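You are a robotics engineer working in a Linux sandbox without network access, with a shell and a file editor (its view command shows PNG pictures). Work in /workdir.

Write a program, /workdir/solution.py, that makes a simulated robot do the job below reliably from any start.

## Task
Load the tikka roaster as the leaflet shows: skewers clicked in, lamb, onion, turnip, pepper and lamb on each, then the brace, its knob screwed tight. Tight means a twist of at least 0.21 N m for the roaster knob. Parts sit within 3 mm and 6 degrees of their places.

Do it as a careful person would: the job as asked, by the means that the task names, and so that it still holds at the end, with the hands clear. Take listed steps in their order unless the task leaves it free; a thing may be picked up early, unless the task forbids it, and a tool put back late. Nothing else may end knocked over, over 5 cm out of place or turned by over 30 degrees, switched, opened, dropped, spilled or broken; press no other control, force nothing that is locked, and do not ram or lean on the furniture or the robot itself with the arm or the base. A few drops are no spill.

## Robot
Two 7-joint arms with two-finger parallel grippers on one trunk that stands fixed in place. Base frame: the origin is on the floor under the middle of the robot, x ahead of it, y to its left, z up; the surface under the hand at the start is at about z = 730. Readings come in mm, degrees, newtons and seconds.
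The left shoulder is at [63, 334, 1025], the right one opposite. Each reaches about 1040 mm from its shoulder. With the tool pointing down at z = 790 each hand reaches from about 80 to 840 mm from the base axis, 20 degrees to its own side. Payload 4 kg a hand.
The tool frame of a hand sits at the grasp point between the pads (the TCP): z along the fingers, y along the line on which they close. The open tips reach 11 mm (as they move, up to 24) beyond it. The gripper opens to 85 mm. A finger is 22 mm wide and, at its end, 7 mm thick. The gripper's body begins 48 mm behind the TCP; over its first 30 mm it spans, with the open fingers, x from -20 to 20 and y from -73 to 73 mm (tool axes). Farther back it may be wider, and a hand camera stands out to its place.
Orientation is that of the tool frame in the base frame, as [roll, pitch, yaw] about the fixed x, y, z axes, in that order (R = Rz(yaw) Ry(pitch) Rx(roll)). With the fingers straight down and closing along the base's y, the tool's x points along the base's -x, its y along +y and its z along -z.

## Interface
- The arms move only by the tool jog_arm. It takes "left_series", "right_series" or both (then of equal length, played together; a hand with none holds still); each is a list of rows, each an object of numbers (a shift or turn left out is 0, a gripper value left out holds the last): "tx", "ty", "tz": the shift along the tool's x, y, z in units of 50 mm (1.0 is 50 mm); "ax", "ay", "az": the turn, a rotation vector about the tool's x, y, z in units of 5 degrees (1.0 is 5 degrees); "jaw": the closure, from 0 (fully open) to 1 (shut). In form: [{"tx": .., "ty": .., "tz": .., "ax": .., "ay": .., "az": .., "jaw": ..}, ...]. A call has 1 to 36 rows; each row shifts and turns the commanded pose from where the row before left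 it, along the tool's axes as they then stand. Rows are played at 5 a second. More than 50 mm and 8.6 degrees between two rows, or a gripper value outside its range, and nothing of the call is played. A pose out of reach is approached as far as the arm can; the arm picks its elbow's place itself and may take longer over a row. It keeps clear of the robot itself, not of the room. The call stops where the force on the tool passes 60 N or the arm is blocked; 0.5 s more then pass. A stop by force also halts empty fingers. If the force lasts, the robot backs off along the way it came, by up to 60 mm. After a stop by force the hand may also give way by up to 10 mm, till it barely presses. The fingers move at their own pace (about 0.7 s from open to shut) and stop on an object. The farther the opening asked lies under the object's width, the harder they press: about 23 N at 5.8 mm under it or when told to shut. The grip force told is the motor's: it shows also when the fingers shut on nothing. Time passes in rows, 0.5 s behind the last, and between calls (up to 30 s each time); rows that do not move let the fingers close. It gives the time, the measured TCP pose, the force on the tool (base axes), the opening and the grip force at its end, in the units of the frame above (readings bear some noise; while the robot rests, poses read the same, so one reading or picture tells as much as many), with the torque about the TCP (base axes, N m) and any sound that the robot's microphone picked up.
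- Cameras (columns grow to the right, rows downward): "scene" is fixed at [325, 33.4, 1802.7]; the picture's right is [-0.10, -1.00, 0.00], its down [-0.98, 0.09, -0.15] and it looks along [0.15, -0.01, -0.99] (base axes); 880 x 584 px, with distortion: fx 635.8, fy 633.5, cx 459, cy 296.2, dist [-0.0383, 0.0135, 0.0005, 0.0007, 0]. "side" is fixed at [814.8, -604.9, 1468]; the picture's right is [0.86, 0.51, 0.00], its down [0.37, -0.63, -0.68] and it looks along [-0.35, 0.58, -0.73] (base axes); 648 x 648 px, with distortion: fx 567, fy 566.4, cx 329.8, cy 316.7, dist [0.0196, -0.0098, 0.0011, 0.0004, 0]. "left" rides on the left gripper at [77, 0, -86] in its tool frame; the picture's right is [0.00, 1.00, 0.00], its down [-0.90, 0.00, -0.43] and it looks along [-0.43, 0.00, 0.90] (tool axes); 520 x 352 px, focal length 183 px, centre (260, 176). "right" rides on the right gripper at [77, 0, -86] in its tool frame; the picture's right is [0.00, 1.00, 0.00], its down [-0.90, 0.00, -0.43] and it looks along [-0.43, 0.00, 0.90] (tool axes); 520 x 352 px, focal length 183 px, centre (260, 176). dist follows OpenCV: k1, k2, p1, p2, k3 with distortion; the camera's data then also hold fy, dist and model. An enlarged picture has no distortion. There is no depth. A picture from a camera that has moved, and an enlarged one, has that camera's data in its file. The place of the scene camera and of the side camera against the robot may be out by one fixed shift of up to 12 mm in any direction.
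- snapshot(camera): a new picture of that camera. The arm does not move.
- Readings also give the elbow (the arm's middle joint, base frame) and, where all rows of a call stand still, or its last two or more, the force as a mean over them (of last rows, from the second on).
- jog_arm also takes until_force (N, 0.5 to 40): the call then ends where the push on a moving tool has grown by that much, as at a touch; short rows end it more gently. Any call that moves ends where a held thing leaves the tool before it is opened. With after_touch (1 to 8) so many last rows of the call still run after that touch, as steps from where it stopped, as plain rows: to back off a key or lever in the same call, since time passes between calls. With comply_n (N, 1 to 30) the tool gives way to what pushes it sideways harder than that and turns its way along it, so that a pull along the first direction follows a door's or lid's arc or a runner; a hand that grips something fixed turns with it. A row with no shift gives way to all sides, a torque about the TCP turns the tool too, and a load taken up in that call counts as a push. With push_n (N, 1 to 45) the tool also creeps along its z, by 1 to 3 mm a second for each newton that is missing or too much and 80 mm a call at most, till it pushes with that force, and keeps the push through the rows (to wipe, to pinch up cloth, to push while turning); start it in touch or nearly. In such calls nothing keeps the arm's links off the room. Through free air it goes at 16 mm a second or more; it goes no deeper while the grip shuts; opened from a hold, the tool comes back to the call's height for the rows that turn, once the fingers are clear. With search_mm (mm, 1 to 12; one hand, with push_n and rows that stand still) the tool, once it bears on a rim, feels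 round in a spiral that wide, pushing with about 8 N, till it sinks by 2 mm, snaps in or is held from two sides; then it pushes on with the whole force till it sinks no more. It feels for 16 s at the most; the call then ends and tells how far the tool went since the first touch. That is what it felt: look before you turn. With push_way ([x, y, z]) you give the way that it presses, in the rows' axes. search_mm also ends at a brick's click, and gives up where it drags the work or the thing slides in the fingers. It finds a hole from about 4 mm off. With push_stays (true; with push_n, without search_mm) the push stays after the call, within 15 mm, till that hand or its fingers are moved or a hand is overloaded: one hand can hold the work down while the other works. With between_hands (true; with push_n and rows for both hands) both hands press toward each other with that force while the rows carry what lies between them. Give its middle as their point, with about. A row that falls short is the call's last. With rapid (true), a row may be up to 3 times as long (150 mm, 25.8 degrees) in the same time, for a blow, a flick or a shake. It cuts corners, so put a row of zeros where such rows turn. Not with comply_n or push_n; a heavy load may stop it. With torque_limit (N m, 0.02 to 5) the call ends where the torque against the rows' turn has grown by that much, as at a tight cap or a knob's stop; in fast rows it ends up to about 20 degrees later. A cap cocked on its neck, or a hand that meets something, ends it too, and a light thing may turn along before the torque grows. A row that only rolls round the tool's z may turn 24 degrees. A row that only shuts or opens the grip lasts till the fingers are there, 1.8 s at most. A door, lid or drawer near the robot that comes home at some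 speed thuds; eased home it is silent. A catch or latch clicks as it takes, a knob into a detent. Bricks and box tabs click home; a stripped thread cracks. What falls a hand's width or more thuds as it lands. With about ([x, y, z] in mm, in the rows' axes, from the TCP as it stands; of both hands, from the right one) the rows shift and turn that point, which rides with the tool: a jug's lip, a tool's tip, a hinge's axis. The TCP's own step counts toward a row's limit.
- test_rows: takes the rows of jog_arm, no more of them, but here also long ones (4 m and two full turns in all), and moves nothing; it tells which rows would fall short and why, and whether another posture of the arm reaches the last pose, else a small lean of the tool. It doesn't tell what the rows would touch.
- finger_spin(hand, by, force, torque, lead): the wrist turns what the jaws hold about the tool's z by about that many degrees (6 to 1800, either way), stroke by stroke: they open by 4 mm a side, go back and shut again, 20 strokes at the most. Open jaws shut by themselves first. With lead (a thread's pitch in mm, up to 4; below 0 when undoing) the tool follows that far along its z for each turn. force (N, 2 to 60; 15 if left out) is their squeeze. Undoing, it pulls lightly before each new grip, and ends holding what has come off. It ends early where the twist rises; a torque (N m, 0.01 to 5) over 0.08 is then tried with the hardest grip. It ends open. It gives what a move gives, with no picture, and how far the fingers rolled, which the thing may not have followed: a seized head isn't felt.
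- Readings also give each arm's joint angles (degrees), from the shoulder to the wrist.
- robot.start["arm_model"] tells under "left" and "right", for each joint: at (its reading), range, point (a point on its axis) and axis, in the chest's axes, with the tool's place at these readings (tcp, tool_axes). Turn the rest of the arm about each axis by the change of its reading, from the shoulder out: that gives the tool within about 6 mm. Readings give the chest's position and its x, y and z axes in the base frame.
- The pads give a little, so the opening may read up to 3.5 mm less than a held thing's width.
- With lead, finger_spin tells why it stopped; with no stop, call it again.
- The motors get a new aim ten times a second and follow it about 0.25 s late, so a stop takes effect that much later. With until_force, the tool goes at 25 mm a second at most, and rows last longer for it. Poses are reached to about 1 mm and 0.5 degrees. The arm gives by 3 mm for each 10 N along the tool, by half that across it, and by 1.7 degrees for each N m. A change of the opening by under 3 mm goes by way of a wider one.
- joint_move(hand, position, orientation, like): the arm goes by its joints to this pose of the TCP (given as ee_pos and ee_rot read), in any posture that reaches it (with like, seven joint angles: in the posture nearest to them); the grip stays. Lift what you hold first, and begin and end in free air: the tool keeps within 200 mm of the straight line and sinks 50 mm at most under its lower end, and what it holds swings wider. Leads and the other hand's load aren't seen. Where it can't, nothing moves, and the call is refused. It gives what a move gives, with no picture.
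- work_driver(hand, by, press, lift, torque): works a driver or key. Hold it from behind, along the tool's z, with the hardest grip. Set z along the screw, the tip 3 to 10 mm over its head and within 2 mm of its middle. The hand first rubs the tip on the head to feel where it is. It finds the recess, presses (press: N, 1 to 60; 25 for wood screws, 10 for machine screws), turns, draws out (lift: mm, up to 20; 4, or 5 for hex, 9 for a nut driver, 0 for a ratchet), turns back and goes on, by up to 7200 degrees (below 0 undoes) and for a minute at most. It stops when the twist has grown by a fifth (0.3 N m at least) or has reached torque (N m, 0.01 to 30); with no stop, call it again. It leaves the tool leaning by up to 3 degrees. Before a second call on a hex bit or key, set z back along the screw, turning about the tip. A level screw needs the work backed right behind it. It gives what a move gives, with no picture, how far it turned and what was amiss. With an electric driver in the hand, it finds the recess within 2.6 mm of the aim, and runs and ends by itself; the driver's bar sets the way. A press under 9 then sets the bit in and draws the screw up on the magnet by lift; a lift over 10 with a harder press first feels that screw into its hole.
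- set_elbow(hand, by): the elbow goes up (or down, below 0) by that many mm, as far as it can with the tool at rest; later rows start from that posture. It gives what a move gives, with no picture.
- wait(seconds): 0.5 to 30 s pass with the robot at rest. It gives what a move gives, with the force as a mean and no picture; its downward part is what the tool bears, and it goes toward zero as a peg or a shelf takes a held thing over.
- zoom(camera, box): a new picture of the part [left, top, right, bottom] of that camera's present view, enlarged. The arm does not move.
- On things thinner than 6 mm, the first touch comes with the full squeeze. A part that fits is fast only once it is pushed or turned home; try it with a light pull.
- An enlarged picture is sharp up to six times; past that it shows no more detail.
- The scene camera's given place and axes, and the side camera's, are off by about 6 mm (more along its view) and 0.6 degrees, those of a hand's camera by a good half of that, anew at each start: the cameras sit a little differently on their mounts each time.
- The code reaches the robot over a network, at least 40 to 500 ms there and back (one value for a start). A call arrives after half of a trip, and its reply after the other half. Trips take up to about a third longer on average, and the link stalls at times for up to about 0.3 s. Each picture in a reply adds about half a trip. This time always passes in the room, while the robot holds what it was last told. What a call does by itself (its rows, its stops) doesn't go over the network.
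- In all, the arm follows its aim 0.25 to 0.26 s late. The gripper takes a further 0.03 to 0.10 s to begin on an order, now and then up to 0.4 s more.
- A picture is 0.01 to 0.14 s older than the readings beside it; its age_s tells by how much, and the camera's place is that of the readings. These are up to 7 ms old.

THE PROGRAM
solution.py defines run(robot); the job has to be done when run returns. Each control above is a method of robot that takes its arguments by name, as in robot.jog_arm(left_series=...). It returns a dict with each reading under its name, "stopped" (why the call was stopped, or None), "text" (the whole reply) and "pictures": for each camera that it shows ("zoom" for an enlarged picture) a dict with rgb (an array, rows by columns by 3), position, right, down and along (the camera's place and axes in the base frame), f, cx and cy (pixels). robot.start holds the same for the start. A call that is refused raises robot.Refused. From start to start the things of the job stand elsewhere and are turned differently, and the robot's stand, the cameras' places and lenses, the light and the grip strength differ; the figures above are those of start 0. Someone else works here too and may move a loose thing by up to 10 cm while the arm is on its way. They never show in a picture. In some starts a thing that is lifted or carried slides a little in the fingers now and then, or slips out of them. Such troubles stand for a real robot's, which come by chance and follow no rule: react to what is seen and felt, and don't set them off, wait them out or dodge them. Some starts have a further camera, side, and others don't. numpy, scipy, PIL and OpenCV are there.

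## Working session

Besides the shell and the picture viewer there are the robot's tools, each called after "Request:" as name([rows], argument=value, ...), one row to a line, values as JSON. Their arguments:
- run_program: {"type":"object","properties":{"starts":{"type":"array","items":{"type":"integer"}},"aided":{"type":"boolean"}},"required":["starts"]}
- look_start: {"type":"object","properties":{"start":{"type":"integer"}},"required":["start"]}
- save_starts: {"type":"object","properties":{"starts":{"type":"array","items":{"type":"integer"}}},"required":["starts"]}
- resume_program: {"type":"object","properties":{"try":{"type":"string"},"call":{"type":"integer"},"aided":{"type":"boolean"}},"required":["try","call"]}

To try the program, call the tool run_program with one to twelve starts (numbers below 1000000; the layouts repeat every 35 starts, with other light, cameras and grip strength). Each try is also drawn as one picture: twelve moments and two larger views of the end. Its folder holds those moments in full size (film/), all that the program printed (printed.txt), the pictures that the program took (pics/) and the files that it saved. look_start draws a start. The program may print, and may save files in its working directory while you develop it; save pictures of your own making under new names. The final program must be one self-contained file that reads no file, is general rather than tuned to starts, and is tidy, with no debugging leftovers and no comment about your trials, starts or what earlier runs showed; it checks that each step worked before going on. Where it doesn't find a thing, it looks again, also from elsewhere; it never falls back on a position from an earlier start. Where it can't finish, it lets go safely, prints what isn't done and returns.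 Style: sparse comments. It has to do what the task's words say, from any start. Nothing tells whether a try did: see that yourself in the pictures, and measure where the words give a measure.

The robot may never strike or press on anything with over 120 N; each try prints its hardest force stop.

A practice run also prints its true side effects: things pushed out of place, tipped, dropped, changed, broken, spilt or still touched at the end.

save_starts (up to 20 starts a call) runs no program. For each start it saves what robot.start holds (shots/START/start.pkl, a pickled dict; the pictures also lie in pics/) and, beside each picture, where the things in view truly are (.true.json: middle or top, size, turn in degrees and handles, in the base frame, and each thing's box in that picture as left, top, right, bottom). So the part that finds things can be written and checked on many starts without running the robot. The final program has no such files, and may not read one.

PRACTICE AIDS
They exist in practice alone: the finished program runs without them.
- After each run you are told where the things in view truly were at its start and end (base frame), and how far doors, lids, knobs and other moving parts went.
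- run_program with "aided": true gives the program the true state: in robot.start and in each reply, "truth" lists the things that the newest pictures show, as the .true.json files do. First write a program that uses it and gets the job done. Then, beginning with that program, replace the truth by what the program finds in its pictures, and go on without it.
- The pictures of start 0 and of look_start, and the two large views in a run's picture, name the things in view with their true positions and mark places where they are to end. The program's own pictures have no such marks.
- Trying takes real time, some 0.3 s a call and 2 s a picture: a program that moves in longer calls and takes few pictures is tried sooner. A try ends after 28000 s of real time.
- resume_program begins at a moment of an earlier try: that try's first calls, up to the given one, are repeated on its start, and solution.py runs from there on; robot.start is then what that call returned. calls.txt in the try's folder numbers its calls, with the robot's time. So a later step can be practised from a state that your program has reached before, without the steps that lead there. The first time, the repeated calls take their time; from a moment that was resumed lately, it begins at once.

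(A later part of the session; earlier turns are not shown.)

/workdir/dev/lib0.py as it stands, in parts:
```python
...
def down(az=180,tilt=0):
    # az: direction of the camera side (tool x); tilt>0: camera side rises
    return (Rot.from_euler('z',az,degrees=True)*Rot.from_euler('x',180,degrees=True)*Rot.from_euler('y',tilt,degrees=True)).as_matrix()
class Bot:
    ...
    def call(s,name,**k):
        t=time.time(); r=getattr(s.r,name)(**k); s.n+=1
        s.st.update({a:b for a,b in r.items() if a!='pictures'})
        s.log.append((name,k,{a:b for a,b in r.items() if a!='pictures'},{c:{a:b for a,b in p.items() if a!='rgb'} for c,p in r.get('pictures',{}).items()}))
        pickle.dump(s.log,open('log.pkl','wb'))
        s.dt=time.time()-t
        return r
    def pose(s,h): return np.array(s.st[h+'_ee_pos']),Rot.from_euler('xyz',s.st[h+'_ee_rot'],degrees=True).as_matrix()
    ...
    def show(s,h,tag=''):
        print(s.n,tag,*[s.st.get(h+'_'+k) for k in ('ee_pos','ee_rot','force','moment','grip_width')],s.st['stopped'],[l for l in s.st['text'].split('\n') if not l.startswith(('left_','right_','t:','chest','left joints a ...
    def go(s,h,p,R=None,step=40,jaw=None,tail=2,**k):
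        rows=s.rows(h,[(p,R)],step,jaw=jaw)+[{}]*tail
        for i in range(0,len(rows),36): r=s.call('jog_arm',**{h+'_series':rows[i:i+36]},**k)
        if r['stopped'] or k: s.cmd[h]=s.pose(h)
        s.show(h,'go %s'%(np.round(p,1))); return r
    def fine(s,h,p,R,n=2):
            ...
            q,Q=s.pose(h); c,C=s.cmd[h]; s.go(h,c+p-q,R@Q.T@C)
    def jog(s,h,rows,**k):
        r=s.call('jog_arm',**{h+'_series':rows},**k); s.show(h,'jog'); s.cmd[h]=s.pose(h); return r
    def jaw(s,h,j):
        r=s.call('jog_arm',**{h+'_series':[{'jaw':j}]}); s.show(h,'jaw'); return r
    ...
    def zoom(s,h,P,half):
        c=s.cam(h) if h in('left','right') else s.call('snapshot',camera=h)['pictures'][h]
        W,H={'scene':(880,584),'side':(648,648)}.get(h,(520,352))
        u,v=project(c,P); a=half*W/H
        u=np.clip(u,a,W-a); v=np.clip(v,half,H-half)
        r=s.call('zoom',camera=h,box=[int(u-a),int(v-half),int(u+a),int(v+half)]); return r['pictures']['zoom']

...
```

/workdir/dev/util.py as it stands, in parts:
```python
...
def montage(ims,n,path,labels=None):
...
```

Request:
run_program(starts=[3])

```text
start 3: the program ran to its end; ended at 28 s after 23 calls; force stops 0; side effects: tikka skewer0 is still touched; picture: runs/006_start3/film.png
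truly, at the start (base frame, mm): roaster base middle [557.0, 74.0, 815.0], turned -93.0 degrees; pierced lamb piece middle [580.0, 357.0, 752.0], turned -140.0 degrees; pierced lamb piece middle [675.0, 434.0, 743.0], turned 80.0 degrees; pierced lamb piece middle [340.0, 348.0, 743.0], turned 127.0 degrees; pierced onion piece middle [654.0, -103.0, 747.0], turned -26.0 degrees; pierced onion piece middle [643.0, -172.0, 747.0], turned 153.0 degrees; pierced onion piece middle [536.0, -267.0, 744.0], turned 177.0 degrees; pierced turnip piece middle [364.0, -202.0, 740.0], turned -57.0 degrees; pierced turnip piece middle [343.0, -87.0, 740.0], turned 81.0 degrees; pierced turnip piece middle [700.0, 129.0, 740.0], turned -78.0 degrees; pierced pepper piece middle [349.0, 80.0, 737.0], turned 176.0 degrees; pierced pepper piece middle [505.0, -154.0, 746.0], turned -88.0 degrees; pierced pepper piece middle [413.0, -14.0, 737.0], turned -10.0 degrees; pierced lamb piece middle [407.0, 243.0, 743.0], turned 64.0 degrees; pierced lamb piece middle [646.0, 310.0, 743.0], turned -169.0 degrees; pierced lamb piece middle [402.0, 182.0, 743.0], turned 170.0 degrees
truly, at the end (base frame, mm): roaster base middle [557.0, 74.0, 815.0], turned -93.0 degrees; pierced lamb piece middle [580.0, 357.0, 752.0], turned -140.0 degrees; pierced lamb piece middle [675.0, 434.0, 743.0], turned 80.0 degrees; pierced lamb piece middle [340.0, 348.0, 743.0], turned 127.0 degrees; pierced onion piece middle [654.0, -103.0, 747.0], turned -26.0 degrees; pierced onion piece middle [643.0, -172.0, 747.0], turned 153.0 degrees; pierced onion piece middle [536.0, -267.0, 744.0], turned 177.0 degrees; pierced turnip piece middle [364.0, -202.0, 740.0], turned -57.0 degrees; pierced turnip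 piece middle [343.0, -87.0, 740.0], turned 81.0 degrees; pierced turnip piece middle [700.0, 129.0, 740.0], turned -78.0 degrees; pierced pepper piece middle [349.0, 80.0, 737.0], turned 176.0 degrees; pierced pepper piece middle [505.0, -154.0, 746.0], turned -88.0 degrees; pierced pepper piece middle [413.0, -14.0, 737.0], turned -10.0 degrees; pierced lamb piece middle [407.0, 243.0, 743.0], turned 64.0 degrees; pierced lamb piece middle [646.0, 310.0, 743.0], turned -169.0 degrees; pierced lamb piece middle [402.0, 182.0, 743.0], turned 170.0 degrees
```

```bash
cd /workdir; cat > dev/last.sh <<'E'
#!/bin/bash
cd /workdir; d=$(ls -d runs/* | tail -1); echo $d; grep . $d/printed.txt | cut -c1-400; cd dev; python3 - <<F
from util import *
import glob
f=sorted(glob.glob('../$d/pics/*zoom*.png')); print([x[-12:-9] for x in f])
ims=[np.array(Image.open(x).convert('RGB')) for x in f][-${1:-9}:]
ims=[cv2.resize(i,None,fx=352/i.shape[0],fy=352/i.shape[0],interpolation=cv2.INTER_AREA) for i in ims]
if ims: montage([(255*(i/255)**.75).astype(np.uint8) for i in ims],3,'../v/a.jpg')
F
E
chmod +x dev/last.sh; dev/last.sh
```

```text
runs/006_start3
1 go [ 400  300 1050] [398.9, 300.2, 1049.5] [180.0, -0.1, -110.1] [-0.7, -0.4, 0.4] [0.01, 0.01, 0.0] 85.3 None []
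2 go [ 420  250 1000] [420.6, 249.6, 999.8] [179.8, -9.8, -45.1] [-0.6, 0.4, -0.1] [-0.02, -0.01, -0.02] 85.3 None []
3 go [ 520 -190 1000] [520.3, -188.4, 1000.8] [179.9, -0.1, 90.0] [-0.1, -0.2, -0.2] [0.0, -0.01, 0.01] 29.8 None []
4 go [ 718.3 -102.9  941.5] [717.7, -101.8, 942.5] [-179.9, -24.8, 0.1] [0.9, 0.2, 0.5] [-0.01, -0.01, 0.02] 29.8 None []
5 go [ 721.7 -102.9  869.6] [722.4, -101.9, 867.8] [-179.9, -24.8, 0.1] [0.1, 0.2, 0.4] [-0.01, 0.01, 0.01] 29.8 None []
6 go [ 721.  -103.9  871.4] [722.2, -103.3, 870.4] [-179.9, -24.8, 0.1] [1.1, 0.5, -0.3] [-0.01, 0.01, 0.03] 29.8 None []
7 go [ 720.6 -103.5  870.5] [720.9, -102.7, 869.4] [-179.9, -24.8, -0.4] [0.5, 0.2, 0.0] [0.02, 0.0, 0.0] 29.8 None []
9 jaw [720.8, -102.8, 869.4] [179.9, -24.6, -0.3] [0.5, -0.1, 0.9] [-0.01, -0.05, 0.01] 4.6 None []
11 go [ 720.3 -102.9  899.5] [722.1, -101.8, 899.3] [-180.0, -24.6, 0.2] [-0.4, 0.1, -1.0] [-0.02, -0.01, -0.01] 4.6 None []
14 go [ 717.8 -102.9  951.5] [719.8, -101.5, 950.5] [-180.0, -24.6, 0.2] [0.5, -0.7, -0.2] [-0.01, -0.04, -0.02] 4.6 None []
15 go [582.5  23.8 937.2] [581.3, 22.3, 941.0] [-179.9, -22.0, 29.8] [-0.3, 0.0, -0.6] [-0.04, 0.03, 0.02] 4.6 None []
16 go [582.5  23.8 897.2] [582.9, 23.7, 899.0] [-179.9, -22.0, 29.8] [0.9, 0.0, 0.1] [-0.01, 0.01, 0.01] 4.6 None []
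17 go [582.1  23.9 895.4] [583.4, 23.2, 897.4] [-179.9, -21.9, 30.3] [-0.3, -0.6, -0.7] [-0.03, 0.0, 0.0] 4.6 None []
18 go [581.2  24.5 895.2] [581.5, 24.9, 897.4] [179.5, -21.9, 30.0] [0.3, 0.1, -1.2] [0.02, -0.01, -0.01] 4.6 None []
['010', '013', '016', '023', '024', '026', '027']
```

View /workdir/v/a.jpg

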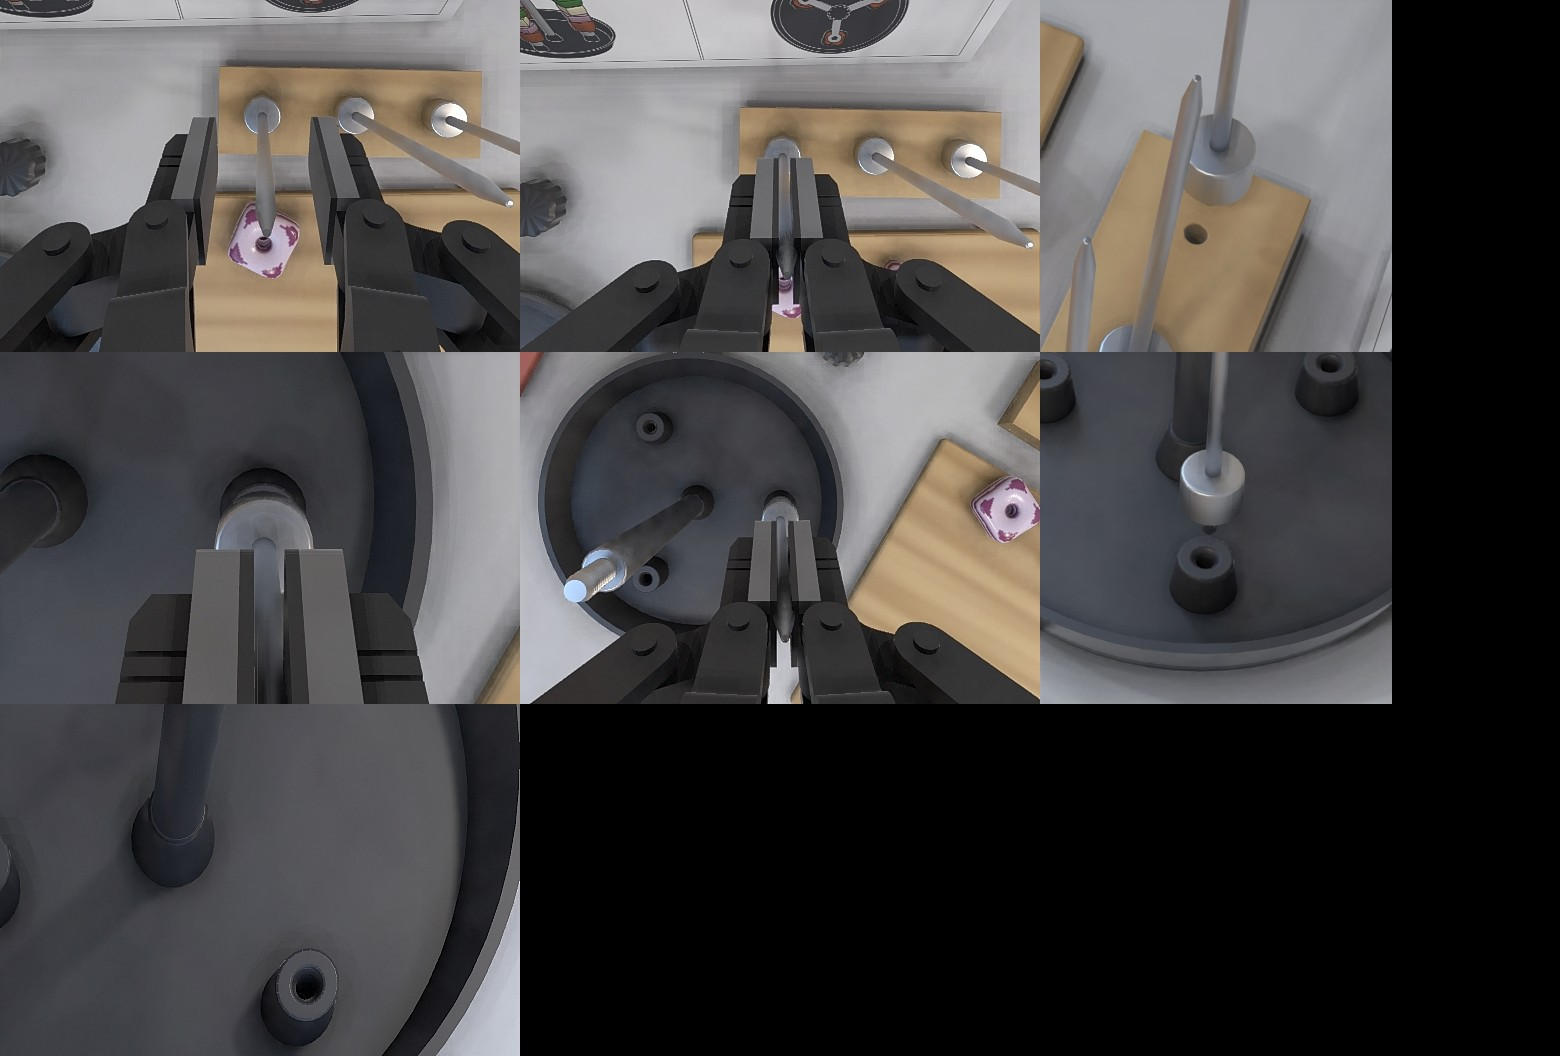

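```bash
cd /workdir; python3 - <<'E'
s=open('/workdir/dev/lib0.py').read()
s=s.replace("    def jog(s,h,rows","""    def to(s,h,p,R,**k):
        q,Q=s.pose(h); c,C=s.cmd[h]; print('   want',np.round(p,1)); return s.go(h,c+p-q,R@Q.T@C,**k)
    def jog(s,h,rows""")
open('/workdir/dev/lib0.py','w').write(s)
E
cat dev/lib0.py > solution.py; cat >> solution.py <<'E'
def run(robot):
    b=Bot(robot); h='right'
    R=down(30,22); S=np.array([582.5,23.8,749.2])
    b.to(h,S+Z*(108+33),R,step=10)
    b.to(h,S+Z*(108+27),R,step=10); b.zoom('side',S+Z*20,30)
    b.to(h,S+Z*(108+20),R,step=3,until_force=4)
    b.to(h,S+Z*(108+5),R,step=1,until_force=5)
    b.zoom('side',S+Z*20,30)
    b.to(h,S+Z*(108+0),R,step=1,until_force=25)
    b.zoom('side',S+Z*20,30); b.zoom(h,S+Z*80,80)
    p,R=b.pose(h)
    b.to(h,p+Z*14,R,step=1,until_force=40)
    b.zoom('side',S+Z*20,30); b.zoom(h,S+Z*80,80)
    print('\n'*3000)
E
```

```text
(no output)
```

Request:
resume_program(try="006_start3", call=18)

```text
start 3: the program ran to its end; ended at 44 s after 16 calls; force stops 0; side effects: tikka skewer0 is still touched; picture: runs/007_start3/film.png
truly, at the start (base frame, mm): roaster base middle [557.0, 74.0, 815.0], turned -93.0 degrees; pierced lamb piece middle [580.0, 357.0, 752.0], turned -140.0 degrees; pierced lamb piece middle [675.0, 434.0, 743.0], turned 80.0 degrees; pierced lamb piece middle [340.0, 348.0, 743.0], turned 127.0 degrees; pierced onion piece middle [654.0, -103.0, 747.0], turned -26.0 degrees; pierced onion piece middle [643.0, -172.0, 747.0], turned 153.0 degrees; pierced onion piece middle [536.0, -267.0, 744.0], turned 177.0 degrees; pierced turnip piece middle [364.0, -202.0, 740.0], turned -57.0 degrees; pierced turnip piece middle [343.0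, -87.0, 740.0], turned 81.0 degrees; pierced turnip piece middle [700.0, 129.0, 740.0], turned -78.0 degrees; pierced pepper piece middle [349.0, 80.0, 737.0], turned 176.0 degrees; pierced pepper piece middle [505.0, -154.0, 746.0], turned -88.0 degrees; pierced pepper piece middle [413.0, -14.0, 737.0], turned -10.0 degrees; pierced lamb piece middle [407.0, 243.0, 743.0], turned 64.0 degrees; pierced lamb piece middle [646.0, 310.0, 743.0], turned -169.0 degrees; pierced lamb piece middle [402.0, 182.0, 743.0], turned 170.0 degrees
truly, at the end (base frame, mm): roaster base middle [557.0, 74.0, 815.0], turned -93.0 degrees; pierced lamb piece middle [580.0, 357.0, 752.0], turned -140.0 degrees; pierced lamb piece middle [675.0, 434.0, 743.0], turned 80.0 degrees; pierced lamb piece middle [340.0, 348.0, 743.0], turned 127.0 degrees; pierced onion piece middle [654.0, -103.0, 747.0], turned -26.0 degrees; pierced onion piece middle [643.0, -172.0, 747.0], turned 153.0 degrees; pierced onion piece middle [536.0, -267.0, 744.0], turned 177.0 degrees; pierced turnip piece middle [364.0, -202.0, 740.0], turned -57.0 degrees; pierced turnip piece middle [343.0, -87.0, 740.0], turned 81.0 degrees; pierced turnip piece middle [700.0, 129.0, 740.0], turned -78.0 degrees; pierced pepper piece middle [349.0, 80.0, 737.0], turned 176.0 degrees; pierced pepper piece middle [505.0, -154.0, 746.0], turned -88.0 degrees; pierced pepper piece middle [413.0, -14.0, 737.0], turned -10.0 degrees; pierced lamb piece middle [407.0, 243.0, 743.0], turned 64.0 degrees; pierced lamb piece middle [646.0, 310.0, 743.0], turned -169.0 degrees; pierced lamb piece middle [402.0, 182.0, 743.0], turned 170.0 degrees
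```

```bash
cd /workdir; dev/last.sh 6
```

```text
runs/007_start3
   want [582.5  23.8 890.2]
1 go [582.5  23.8 890.2] [581.7, 23.9, 890.3] [-179.9, -22.0, 29.8] [0.0, -0.1, 0.7] [-0.01, 0.02, -0.02] 4.9 None []
   want [582.5  23.8 884.2]
2 go [583.3  23.7 884.1] [581.2, 24.8, 883.0] [-179.9, -22.0, 29.9] [-0.3, 0.3, 0.1] [0.01, -0.02, -0.01] 4.9 None []
   want [582.5  23.8 877.2]
5 go [584.6  22.7 878.3] [582.9, 24.2, 881.7] [-179.9, -21.9, 29.9] [-0.8, -0.1, 0.1] [-0.05, 0.05, 0.02] 4.9 stopped in row 4 (right hand): the force on the tool changed by as much as was asked; the commanded pose now lies on the row's line, as far along as the tool got ["stopped in row 4 (right hand): the force on the tool changed by as much as was asked; the commanded pose now lies on the row's
   want [582.5  23.8 862.2]
6 go [582.5  23.8 862.2] [581.9, 23.1, 870.6] [-179.9, -22.1, 29.9] [-0.4, 0.0, 0.3] [0.0, -0.07, 0.03] 4.9 stopped in row 15 (right hand): the force on the tool changed by as much as was asked; the commanded pose now lies on the row's line, as far along as the tool got ['heard: snap', "stopped in row 15 (right hand): the force on the tool changed by as much as was asked; the commanded pose now li
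   want [582.5  23.8 857.2]
9 go [582.5  23.8 857.2] [582.2, 23.3, 870.6] [-179.9, -21.7, 29.9] [-8.0, -5.6, 16.9] [-0.16, 0.19, 0.04] 4.9 None []
   want [582.2  23.3 884.6]
13 go [582.2  23.3 884.6] [582.4, 23.4, 870.6] [-179.9, -21.6, 29.9] [-2.7, -2.0, -0.8] [0.02, -0.1, 0.03] 4.9 None []
['028', '033', '036', '037', '041', '042']
```

View /workdir/v/a.jpg

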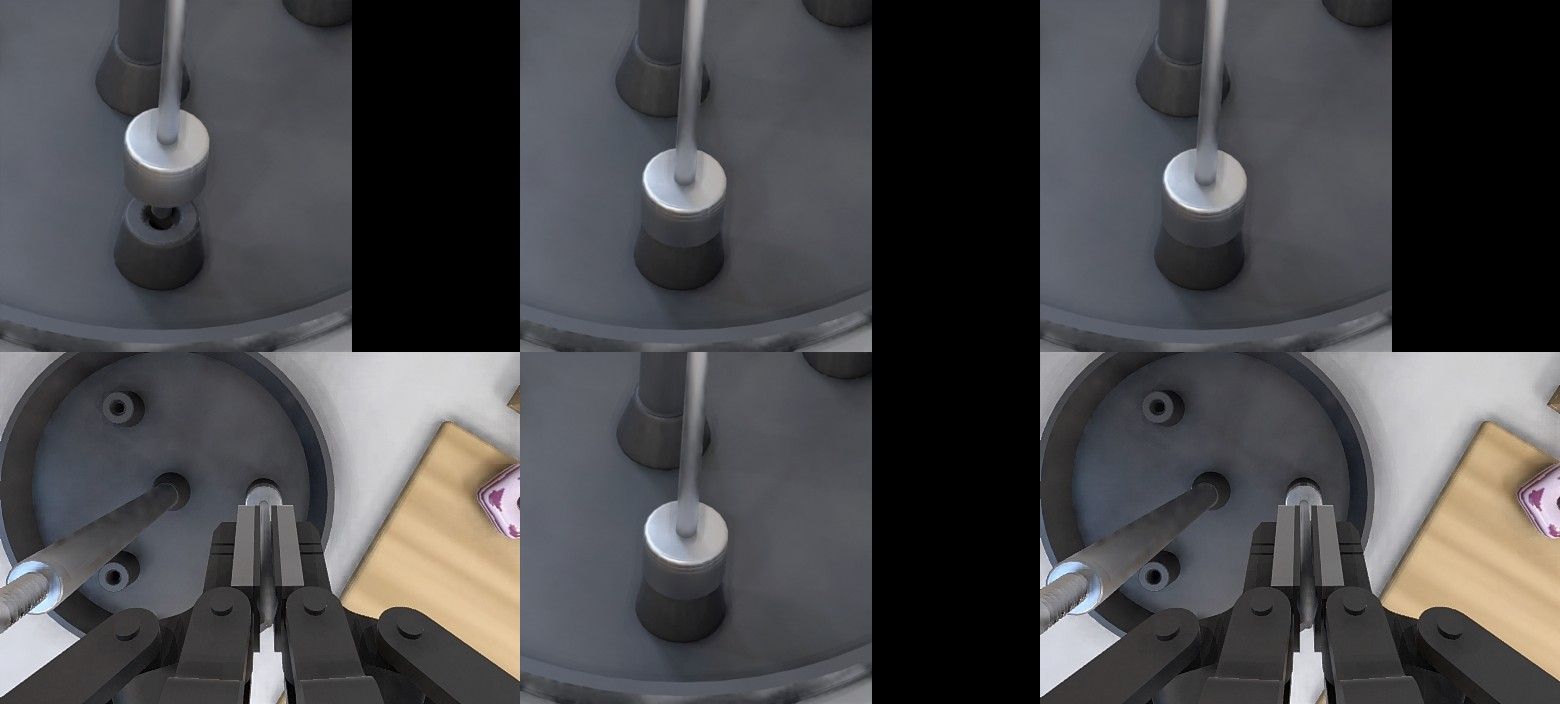

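```bash
cd /workdir; sed -i "s/,s.st\['stopped'\],\[l for l in s.st\['text'\].split('\\\\n') if not l.startswith(('left_'/,str(s.st['stopped'])[:22],[l[:250] for l in s.st['text'].split('\\\\n') if not l.startswith(('stopped in','left_'/; s/print('   want',np.round(p,1)); //" dev/lib0.py; cat dev/lib0.py > solution.py; cat >> solution.py <<'E'
def run(robot):
    b=Bot(robot); h='right'
    R=down(30,22); S=np.array([582.5,23.8,0])
    b.jaw(h,.6); b.to(h,S+Z*950,R)
    P=np.array([505,-154,746.]); R=down(2,22)
    b.to(h,P+Z*200,R); b.jaw(h,.35)
    b.to(h,P+Z*50,R); b.zoom(h,P,40)
    b.to(h,P+Z*17,R,step=10,until_force=5); b.jaw(h,1); p,_=b.pose(h); off=R.T@(P-p); b.zoom(h,P,50)
    b.to(h,P+Z*200,R); R=down(30,22)
    T=lambda z:S+Z*z-R@off
    b.to(h,T(940),R); b.to(h,T(915),R,step=10);b.zoom(h,S+Z*915,50); b.zoom('side',S+Z*900,50)
    b.to(h,T(906),R,step=5); b.to(h,T(880),R,step=2,until_force=6);b.zoom(h,S+Z*880,50); b.zoom('side',S+Z*880,50)
    b.jaw(h,.4); b.zoom('side',S+Z*830,70)
    b.to(h,T(950),R); b.zoom('side',S+Z*830,70)
    print('\n'*3000)
E
```

```text
(no output)
```

Request:
resume_program(try="007_start3", call=31)

```text
start 3: the program ran to its end; ended at 70 s after 26 calls; force stops 0; side effects: tikka pepper31 broken; picture: runs/008_start3/film.png
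truly, at the start (base frame, mm): roaster base middle [557.0, 74.0, 815.0], turned -93.0 degrees; pierced lamb piece middle [580.0, 357.0, 752.0], turned -140.0 degrees; pierced lamb piece middle [675.0, 434.0, 743.0], turned 80.0 degrees; pierced lamb piece middle [340.0, 348.0, 743.0], turned 127.0 degrees; pierced onion piece middle [654.0, -103.0, 747.0], turned -26.0 degrees; pierced onion piece middle [643.0, -172.0, 747.0], turned 153.0 degrees; pierced onion piece middle [536.0, -267.0, 744.0], turned 177.0 degrees; pierced turnip piece middle [364.0, -202.0, 740.0], turned -57.0 degrees; pierced turnip piece middle [343.0, -87.0, 740.0], turned 81.0 degrees; pierced turnip piece middle [700.0, 129.0, 740.0], turned -78.0 degrees; pierced pepper piece middle [349.0, 80.0, 737.0], turned 176.0 degrees; pierced pepper piece middle [505.0, -154.0, 746.0], turned -88.0 degrees; pierced pepper piece middle [413.0, -14.0, 737.0], turned -10.0 degrees; pierced lamb piece middle [407.0, 243.0, 743.0], turned 64.0 degrees; pierced lamb piece middle [646.0, 310.0, 743.0], turned -169.0 degrees; pierced lamb piece middle [402.0, 182.0, 743.0], turned 170.0 degrees
truly, at the end (base frame, mm): roaster base middle [558.0, 73.0, 815.0], turned -93.0 degrees; pierced lamb piece middle [580.0, 357.0, 752.0], turned -140.0 degrees; pierced lamb piece middle [675.0, 434.0, 743.0], turned 80.0 degrees; pierced lamb piece middle [340.0, 348.0, 743.0], turned 127.0 degrees; pierced onion piece middle [654.0, -103.0, 747.0], turned -26.0 degrees; pierced onion piece middle [643.0, -172.0, 747.0], turned 153.0 degrees; pierced onion piece middle [536.0, -267.0, 744.0], turned 177.0 degrees; pierced turnip piece middle [364.0, -202.0, 740.0], turned -57.0 degrees; pierced turnip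 piece middle [343.0, -87.0, 740.0], turned 81.0 degrees; pierced turnip piece middle [700.0, 129.0, 740.0], turned -78.0 degrees; pierced pepper piece middle [349.0, 80.0, 737.0], turned 176.0 degrees; pierced pepper piece middle [583.0, 23.0, 771.0], turned -64.0 degrees; pierced pepper piece middle [413.0, -14.0, 737.0], turned -10.0 degrees; pierced lamb piece middle [407.0, 243.0, 743.0], turned 64.0 degrees; pierced lamb piece middle [646.0, 310.0, 743.0], turned -169.0 degrees; pierced lamb piece middle [402.0, 182.0, 743.0], turned 170.0 degrees
```

```bash
cd /workdir; dev/last.sh 9; tail -3 runs/007_start3/calls.txt
```

```text
runs/008_start3
1 jaw [584.9, 23.3, 870.8] [-179.9, -22.1, 30.0] [0.5, 0.4, 0.7] [0.0, 0.06, 0.03] 33.9 None []
2 go [580.   23.6 949.6] [584.7, 21.9, 950.0] [-179.9, -22.1, 30.0] [0.1, -0.1, -0.3] [-0.01, 0.03, 0.01] 33.9 None []
3 go [ 500.3 -152.3  945.6] [505.5, -152.3, 948.0] [179.8, -21.7, 2.4] [0.2, -0.3, -0.3] [-0.02, 0.01, 0.02] 33.9 None []
4 jaw [505.5, -152.2, 947.9] [179.8, -21.7, 2.4] [0.2, 0.4, -0.2] [0.01, 0.01, 0.04] 56.1 None []
5 go [ 499.8 -154.1  793.7] [503.1, -154.4, 795.3] [-180.0, -22.1, 2.1] [0.3, -0.2, 0.4] [0.02, 0.01, -0.04] 56.1 None []
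7 go [ 501.7 -153.7  761.4] [505.6, -153.2, 763.4] [-180.0, -22.1, 2.1] [0.0, -0.3, -0.1] [-0.01, 0.03, -0.02] 56.1 None []
8 jaw [505.8, -151.8, 765.0] [180.0, -22.2, 1.7] [-0.9, -0.3, 3.8] [0.0, 0.05, -0.01] 28.9 None []
10 go [ 504.8 -155.4  944.4] [504.6, -154.8, 943.8] [179.8, -21.9, 2.3] [-0.5, -0.4, -0.3] [0.02, -0.02, -0.01] 28.9 None []
11 go [582.4  25.5 959.6] [582.6, 25.0, 958.2] [-179.9, -22.2, 29.9] [-0.6, 0.9, -0.6] [0.01, -0.02, -0.03] 28.9 None []
12 go [581.9  26.6 935.4] [581.8, 26.1, 934.0] [-179.9, -21.9, 29.9] [-0.6, 0.5, -0.7] [-0.02, -0.01, 0.02] 28.9 None []
16 go [582.3  26.7 926.4] [581.9, 25.1, 923.6] [-179.9, -21.9, 29.8] [0.3, -0.5, -1.1] [0.01, 0.0, -0.02] 28.9 None []
17 go [582.6  27.7 901.8] [583.9, 25.1, 899.8] [179.8, -22.0, 30.3] [1.1, -1.6, 1.0] [-0.03, -0.05, -0.03] 28.5 None []
21 jaw [583.4, 25.9, 899.6] [179.8, -21.9, 30.3] [0.2, 0.5, 0.3] [0.0, 0.03, 0.0] 51.9 None ['heard: thud']
24 go [582.7  25.3 969.2] [581.9, 27.1, 970.9] [179.8, -22.0, 30.3] [0.1, 0.2, 0.3] [0.0, -0.01, 0.0] 51.9 None []
['048', '051', '056', '058', '062', '064', '068', '071']
32 43.6 s snapshot
33 43.8 s zoom
34 44.0 s zoom
```

View /workdir/v/a.jpg

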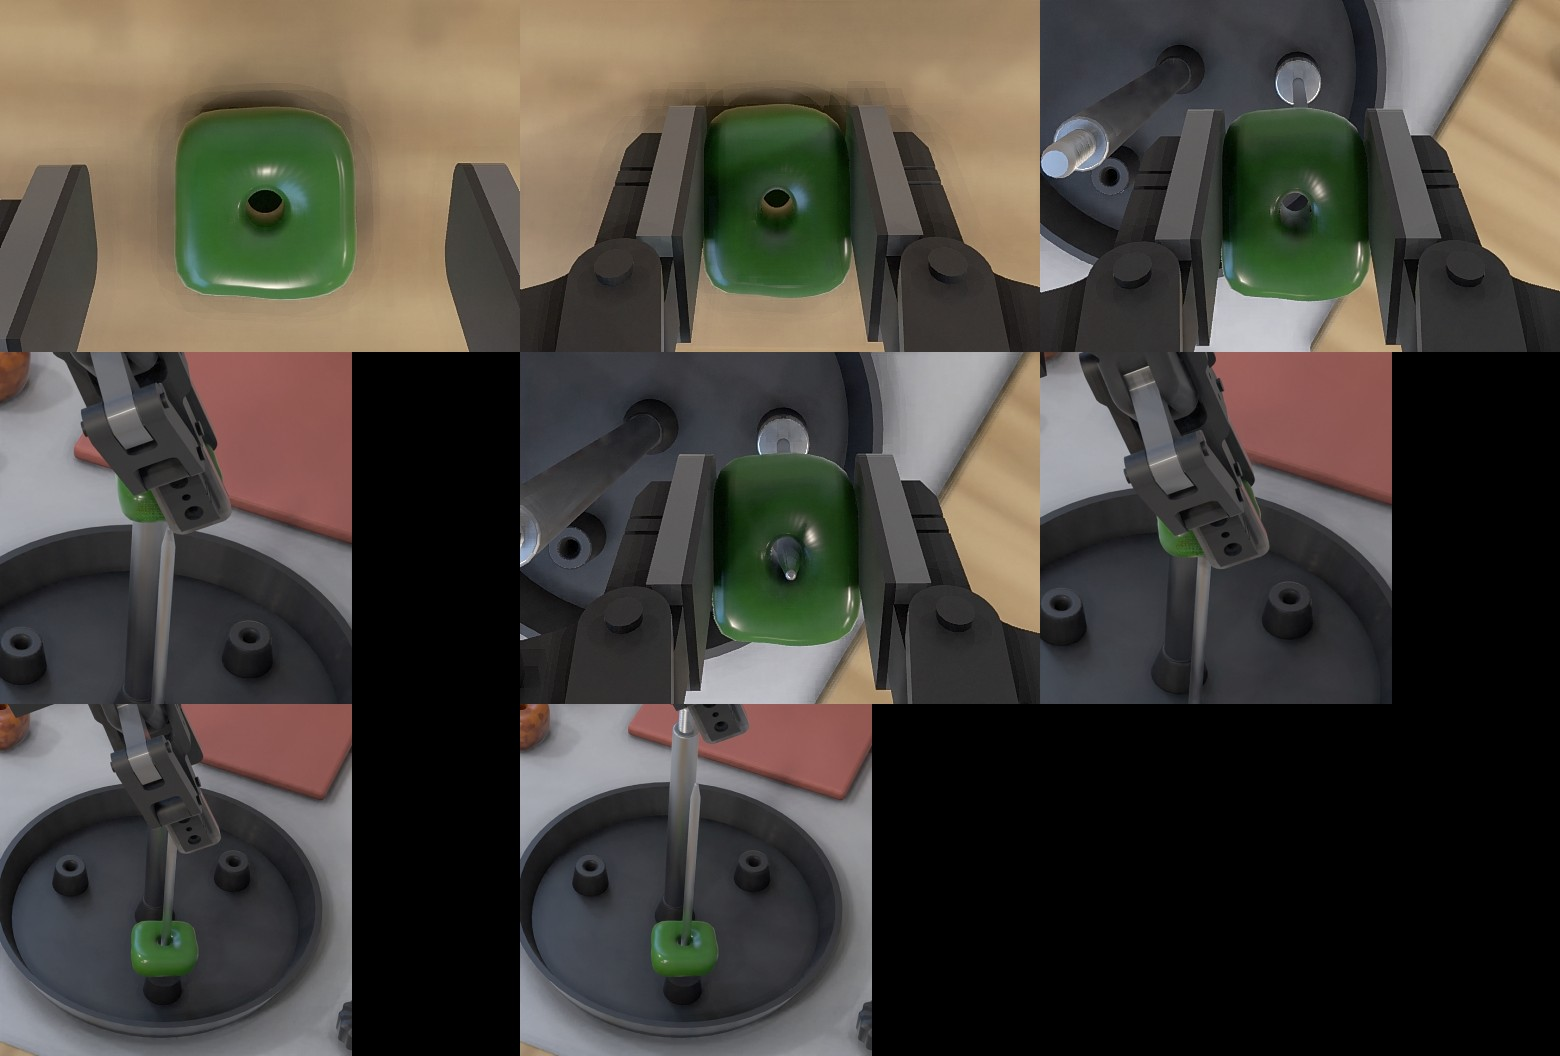

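```bash
cd /workdir; sed -i "s/('ee_pos','ee_rot','force','moment','grip_width')/('ee_pos','force','grip_width','finger_force')/; s/def go(s,h,p,R=None,step=40,jaw=None,tail=2,/def go(s,h,p,R=None,step=40,jaw=None,tail=2,quiet=False,/; s/        s.show(h,'go %s'%(np.round(p,1))); return r/        if not quiet or r['stopped'] or 'reach' in r['text'] or 'heard' in r['text']: s.show(h,'go')\n        return r/" dev/lib0.py; cat dev/lib0.py > solution.py; cat >> solution.py <<'E'
def run(robot):
    b=Bot(robot); h='right'; q=dict(quiet=True)
    J=lambda w:(85.2-w)/85.2
    R=down(30,22); S=np.array([582.5,23.8,0])
    b.jaw(h,.6); b.to(h,S+Z*950,R,**q)
    P=np.array([505,-154,746.]); R=down(2,22)
    b.to(h,P+Z*200,R,jaw=.35,**q)
    b.to(h,P+Z*50,R,**q)
    b.to(h,P+Z*20,R,step=10,**q); b.jaw(h,J(33)); p,_=b.pose(h); off=R.T@(P-p); b.zoom(h,P,50)
    b.to(h,P+Z*200,R,**q); R=down(30,22)
    T=lambda z:S+Z*z-R@off
    b.to(h,T(940),R,**q); b.to(h,T(915),R,step=10,**q)
    b.to(h,T(906),R,step=5,**q); b.to(h,T(880),R,step=2,until_force=6);b.zoom(h,S+Z*880,50)
    b.jaw(h,.4)
    b.to(h,T(950),R,**q)
    def sq(h,P,az,ws,name):
        P=np.array(P,float); R=down(az,10 if P[0]<600 else 22)
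        p,Q=b.pose(h); b.to(h,p*[1,1,0]+Z*950,Q,**q)
        b.to(h,P*[1,1,0]+Z*950,R,jaw=.35,**q); b.to(h,P+Z*50,R,**q); b.to(h,P+Z*20,R,step=10,**q)
        print(name,P)
        for w in ws:
            b.jaw(h,J(w)); 
            if w==ws[-1]: b.zoom(h,P,50)
            b.call('jog_arm',**{h+'_series':[{'jaw':.4}]})
    sq(h,[413,-14,737],-10,[34,32,30,28,0],'pepper32')
    sq(h,[349,80,737],-4,[30],'pepper30')
    sq(h,[343,-87,740],-9,[29,27,25,0],'turnip21')
    sq(h,[654,-103,747],-26,[32,30,28,0],'onion10')
    sq(h,[643,-172,747],-27,[29],'onion11')
    h='left'
    sq(h,[407,243,743],-26,[32,30,28,26,0],'lamb40')
    sq(h,[402,182,743],-10,[28],'lamb42')
    sq(h,[580,357,752],40,[30],'lamb00')
    p,Q=b.pose(h); b.to(h,p*[1,1,0]+Z*950,Q,**q)
    print([(j,b.call('jog_arm',left_series=[{'jaw':j}])['left_grip_width']) for j in (0,.1,.2,.3,.4,.5,.55,.6,.65,.7,.8,.9,1,.9,.7,.6,.5)])
    print('\n'*3000)
E
```

```text
(no output)
```

Request:
resume_program(try="007_start3", call=31)

```text
start 3: the program ran to its end; ended at 200 s after 117 calls; force stops 0; side effects: tikka pepper32 broken; tikka lamb40 broken; picture: runs/009_start3/film.png
truly, at the start (base frame, mm): roaster base middle [557.0, 74.0, 815.0], turned -93.0 degrees; pierced lamb piece middle [580.0, 357.0, 752.0], turned -140.0 degrees; pierced lamb piece middle [675.0, 434.0, 743.0], turned 80.0 degrees; pierced lamb piece middle [340.0, 348.0, 743.0], turned 127.0 degrees; pierced onion piece middle [654.0, -103.0, 747.0], turned -26.0 degrees; pierced onion piece middle [643.0, -172.0, 747.0], turned 153.0 degrees; pierced onion piece middle [536.0, -267.0, 744.0], turned 177.0 degrees; pierced turnip piece middle [364.0, -202.0, 740.0], turned -57.0 degrees;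 pierced turnip piece middle [343.0, -87.0, 740.0], turned 81.0 degrees; pierced turnip piece middle [700.0, 129.0, 740.0], turned -78.0 degrees; pierced pepper piece middle [349.0, 80.0, 737.0], turned 176.0 degrees; pierced pepper piece middle [505.0, -154.0, 746.0], turned -88.0 degrees; pierced pepper piece middle [413.0, -14.0, 737.0], turned -10.0 degrees; pierced lamb piece middle [407.0, 243.0, 743.0], turned 64.0 degrees; pierced lamb piece middle [646.0, 310.0, 743.0], turned -169.0 degrees; pierced lamb piece middle [402.0, 182.0, 743.0], turned 170.0 degrees
truly, at the end (base frame, mm): roaster base middle [558.0, 73.0, 815.0], turned -93.0 degrees; pierced lamb piece middle [582.0, 355.0, 752.0], turned -140.0 degrees; pierced lamb piece middle [675.0, 434.0, 743.0], turned 80.0 degrees; pierced lamb piece middle [340.0, 348.0, 743.0], turned 127.0 degrees; pierced onion piece middle [654.0, -103.0, 747.0], turned -25.0 degrees; pierced onion piece middle [643.0, -173.0, 747.0], turned 153.0 degrees; pierced onion piece middle [536.0, -267.0, 744.0], turned 177.0 degrees; pierced turnip piece middle [364.0, -202.0, 740.0], turned -57.0 degrees; pierced turnip piece middle [343.0, -86.0, 740.0], turned 81.0 degrees; pierced turnip piece middle [700.0, 129.0, 740.0], turned -78.0 degrees; pierced pepper piece middle [349.0, 80.0, 737.0], turned 176.0 degrees; pierced pepper piece middle [584.0, 23.0, 771.0], turned -67.0 degrees; pierced pepper piece middle [413.0, -14.0, 737.0], turned -9.0 degrees; pierced lamb piece middle [408.0, 244.0, 743.0], turned 65.0 degrees; pierced lamb piece middle [646.0, 310.0, 743.0], turned -169.0 degrees; pierced lamb piece middle [402.0, 181.0, 743.0], turned 170.0 degrees
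```

```bash
cd /workdir; dev/last.sh 9
```

```text
runs/009_start3
1 jaw [584.9, 23.3, 870.8] [0.5, 0.4, 0.7] 33.9 0.1 None []
6 jaw [504.1, -152.1, 766.6] [-0.2, 0.6, 0.4] 33.9 4.2 None []
12 go [582.0, 24.7, 899.5] [-0.1, -0.9, -0.3] 33.9 3.9 None []
14 jaw [581.9, 24.7, 900.2] [0.0, 0.1, -0.7] 50.8 0.1 None ['heard: thud']
pepper32 [413. -14. 737.]
20 jaw [412.6, -14.0, 756.4] [-0.3, 0.2, -0.2] 35.1 4.4 None []
22 jaw [412.6, -13.9, 756.5] [0.1, -0.2, -0.2] 34.5 9.2 None []
24 jaw [412.7, -14.1, 756.6] [-0.1, -0.8, 2.6] 33.5 21.1 None []
26 jaw [413.0, -13.9, 756.2] [-1.0, 0.7, 0.4] 33.5 25.6 None []
28 jaw [412.8, -13.9, 756.6] [1.1, -0.7, 0.5] 27.8 44.9 None []
pepper30 [349.  80. 737.]
35 jaw [350.8, 79.4, 756.2] [0.7, -0.1, 0.3] 33.5 20.7 None []
turnip21 [343. -87. 740.]
42 jaw [343.4, -86.1, 760.6] [-0.3, 0.2, -0.5] 30.1 3.2 None []
44 jaw [343.4, -86.1, 760.6] [-0.7, -0.2, -0.1] 29.8 13.0 None []
46 jaw [343.4, -86.1, 760.6] [-0.8, 0.1, 0.2] 30.0 29.5 None []
48 jaw [343.4, -86.1, 760.7] [0.3, 0.5, 0.3] 30.0 45.4 None []
onion10 [ 654. -103.  747.]
55 jaw [656.9, -104.0, 767.6] [0.0, -0.2, -0.3] 34.6 8.2 None []
57 jaw [656.9, -104.0, 767.7] [-0.4, -0.3, 0.4] 34.3 21.7 None []
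59 jaw [656.9, -104.0, 767.6] [0.7, -0.3, 0.6] 34.4 34.8 None []
61 jaw [656.8, -104.0, 767.7] [-0.2, 0.1, -0.1] 34.6 45.0 None []
onion11 [ 643. -172.  747.]
68 jaw [643.7, -172.8, 766.8] [0.8, 0.0, 0.9] 33.9 26.9 None []
lamb40 [407. 243. 743.]
75 jaw [409.7, 243.1, 761.1] [-0.7, 0.3, 1.6] 31.3 37.0 None []
77 jaw [409.7, 243.1, 761.2] [0.9, 0.4, -0.5] 32.1 9.1 None []
79 jaw [409.5, 243.0, 761.3] [-0.5, 0.0, 2.7] 31.6 16.9 None []
81 jaw [409.3, 243.2, 760.6] [-0.2, 0.2, 0.4] 31.3 25.9 None []
83 jaw [409.5, 243.1, 760.9] [-0.2, 0.9, 1.0] 28.9 44.7 None []
lamb42 [402. 182. 743.]
90 jaw [400.6, 181.2, 764.3] [0.0, 0.5, -0.3] 31.0 18.3 None []
lamb00 [580. 357. 752.]
97 jaw [582.2, 356.0, 772.7] [0.0, 0.0, -0.4] 31.7 9.5 None []
[(0, 85.1), (0.1, 77.3), (0.2, 68.1), (0.3, 60.0), (0.4, 51.4), (0.5, 41.9), (0.55, 37.9), (0.6, 33.9), (0.65, 30.1), (0.7, 25.0), (0.8, 17.2), (0.9, 8.2), (1, 0.1), (0.9, 8.0), (0.7, 25.9), (0.6, 34.0), (0.5, 43.0)]
['050', '058', '077', '086', '102', '117', '125', '143', '151', '159']
```

View /workdir/v/a.jpg

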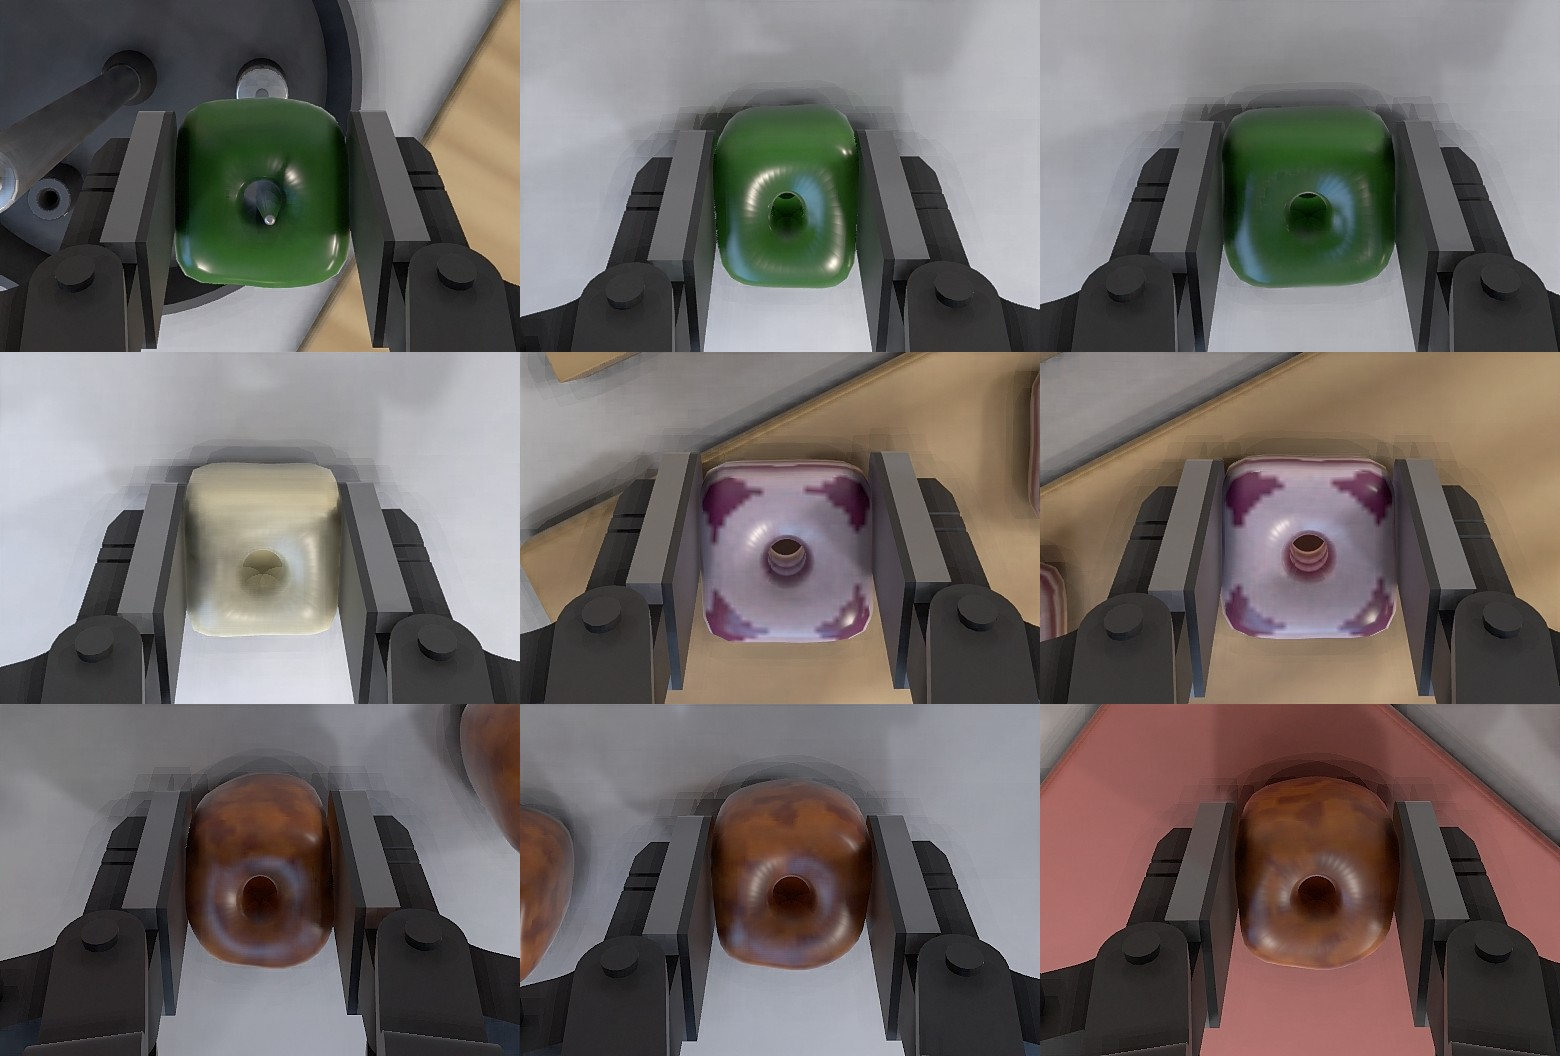

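```bash
cd /workdir; sed -i "s/('ee_pos','force','grip_width','finger_force')/('ee_pos','force','moment','grip_width','finger_force')/" dev/lib0.py; cat dev/lib0.py > solution.py; cat >> solution.py <<'E'
def run(robot):
    b=Bot(robot); h='left'; q=dict(quiet=True)
    J=lambda w:(85.2-w)/85.2
    b.go('right',[450,-200,1000],down(100),**q)
    b.go('right',[450,-30,900],down(45,35),**q)
    b.go(h,[500,300,1000],down(270),**q); 
    a=np.radians(174.4); H=np.array([755.,311.9,752.4]); P=H+30*np.array([np.cos(a),np.sin(a),0]); R=down(-5.6)
    b.go(h,P+Z*100,R,jaw=J(26),**q); b.to(h,P+Z*40,R,step=15,**q); b.to(h,P+Z*28,R,step=5,**q); b.zoom(h,H,70)
    b.to(h,P+Z*12,R,step=2,until_force=4); b.jaw(h,1); p,Q=b.pose(h); off=Q.T@(H-p); print(off); b.zoom(h,H,70)
    b.to(h,p+Z*20,R,step=5);b.to(h,p+Z*120,R); b.call('wait',seconds=2); print(b.st['left_mean force']); b.zoom(h,H+Z*120,70)
    B=np.array([557,73.65,0]); R=down(-3); T=lambda z:B+Z*z-R@off
    b.to(h,[650,200,960],R,**q); b.to(h,T(940),R,**q); b.to(h,T(922),R,step=6); b.to(h,T(912),R,step=3); print(T(912)); b.zoom(h,B+Z*910,70); b.zoom('right',B+Z*900,50)
    b.to(h,T(906),R,step=2);b.to(h,T(880),R,step=1.5,until_force=4);  b.zoom('right',B+Z*900,50)
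    b.jaw(h,J(26)); b.to(h,T(950),R)
    K=np.array([695.7,41.7,756]); R=down(0)
    b.to(h,[600,50,950],R,jaw=J(55),**q); b.to(h,K+Z*80,R,**q); b.to(h,K+Z*15,R,step=15,**q); b.zoom(h,K-Z*10,40);b.to(h,K,R,step=5); b.jaw(h,1); p,Q=b.pose(h); off=np.array([0,0,p[2]-730]); b.zoom(h,K-Z*10,40)
    b.to(h,K+Z*100,R,**q); b.to(h,[620,60,960],R,**q);b.to(h,T(930),R,**q); b.to(h,T(912),R,step=6); b.to(h,T(904),R,step=3); b.zoom('right',B+Z*900,40)
    b.to(h,T(890),R,step=1,until_force=4)
    print('\n'*3000)
E
```

```text
(no output)
```

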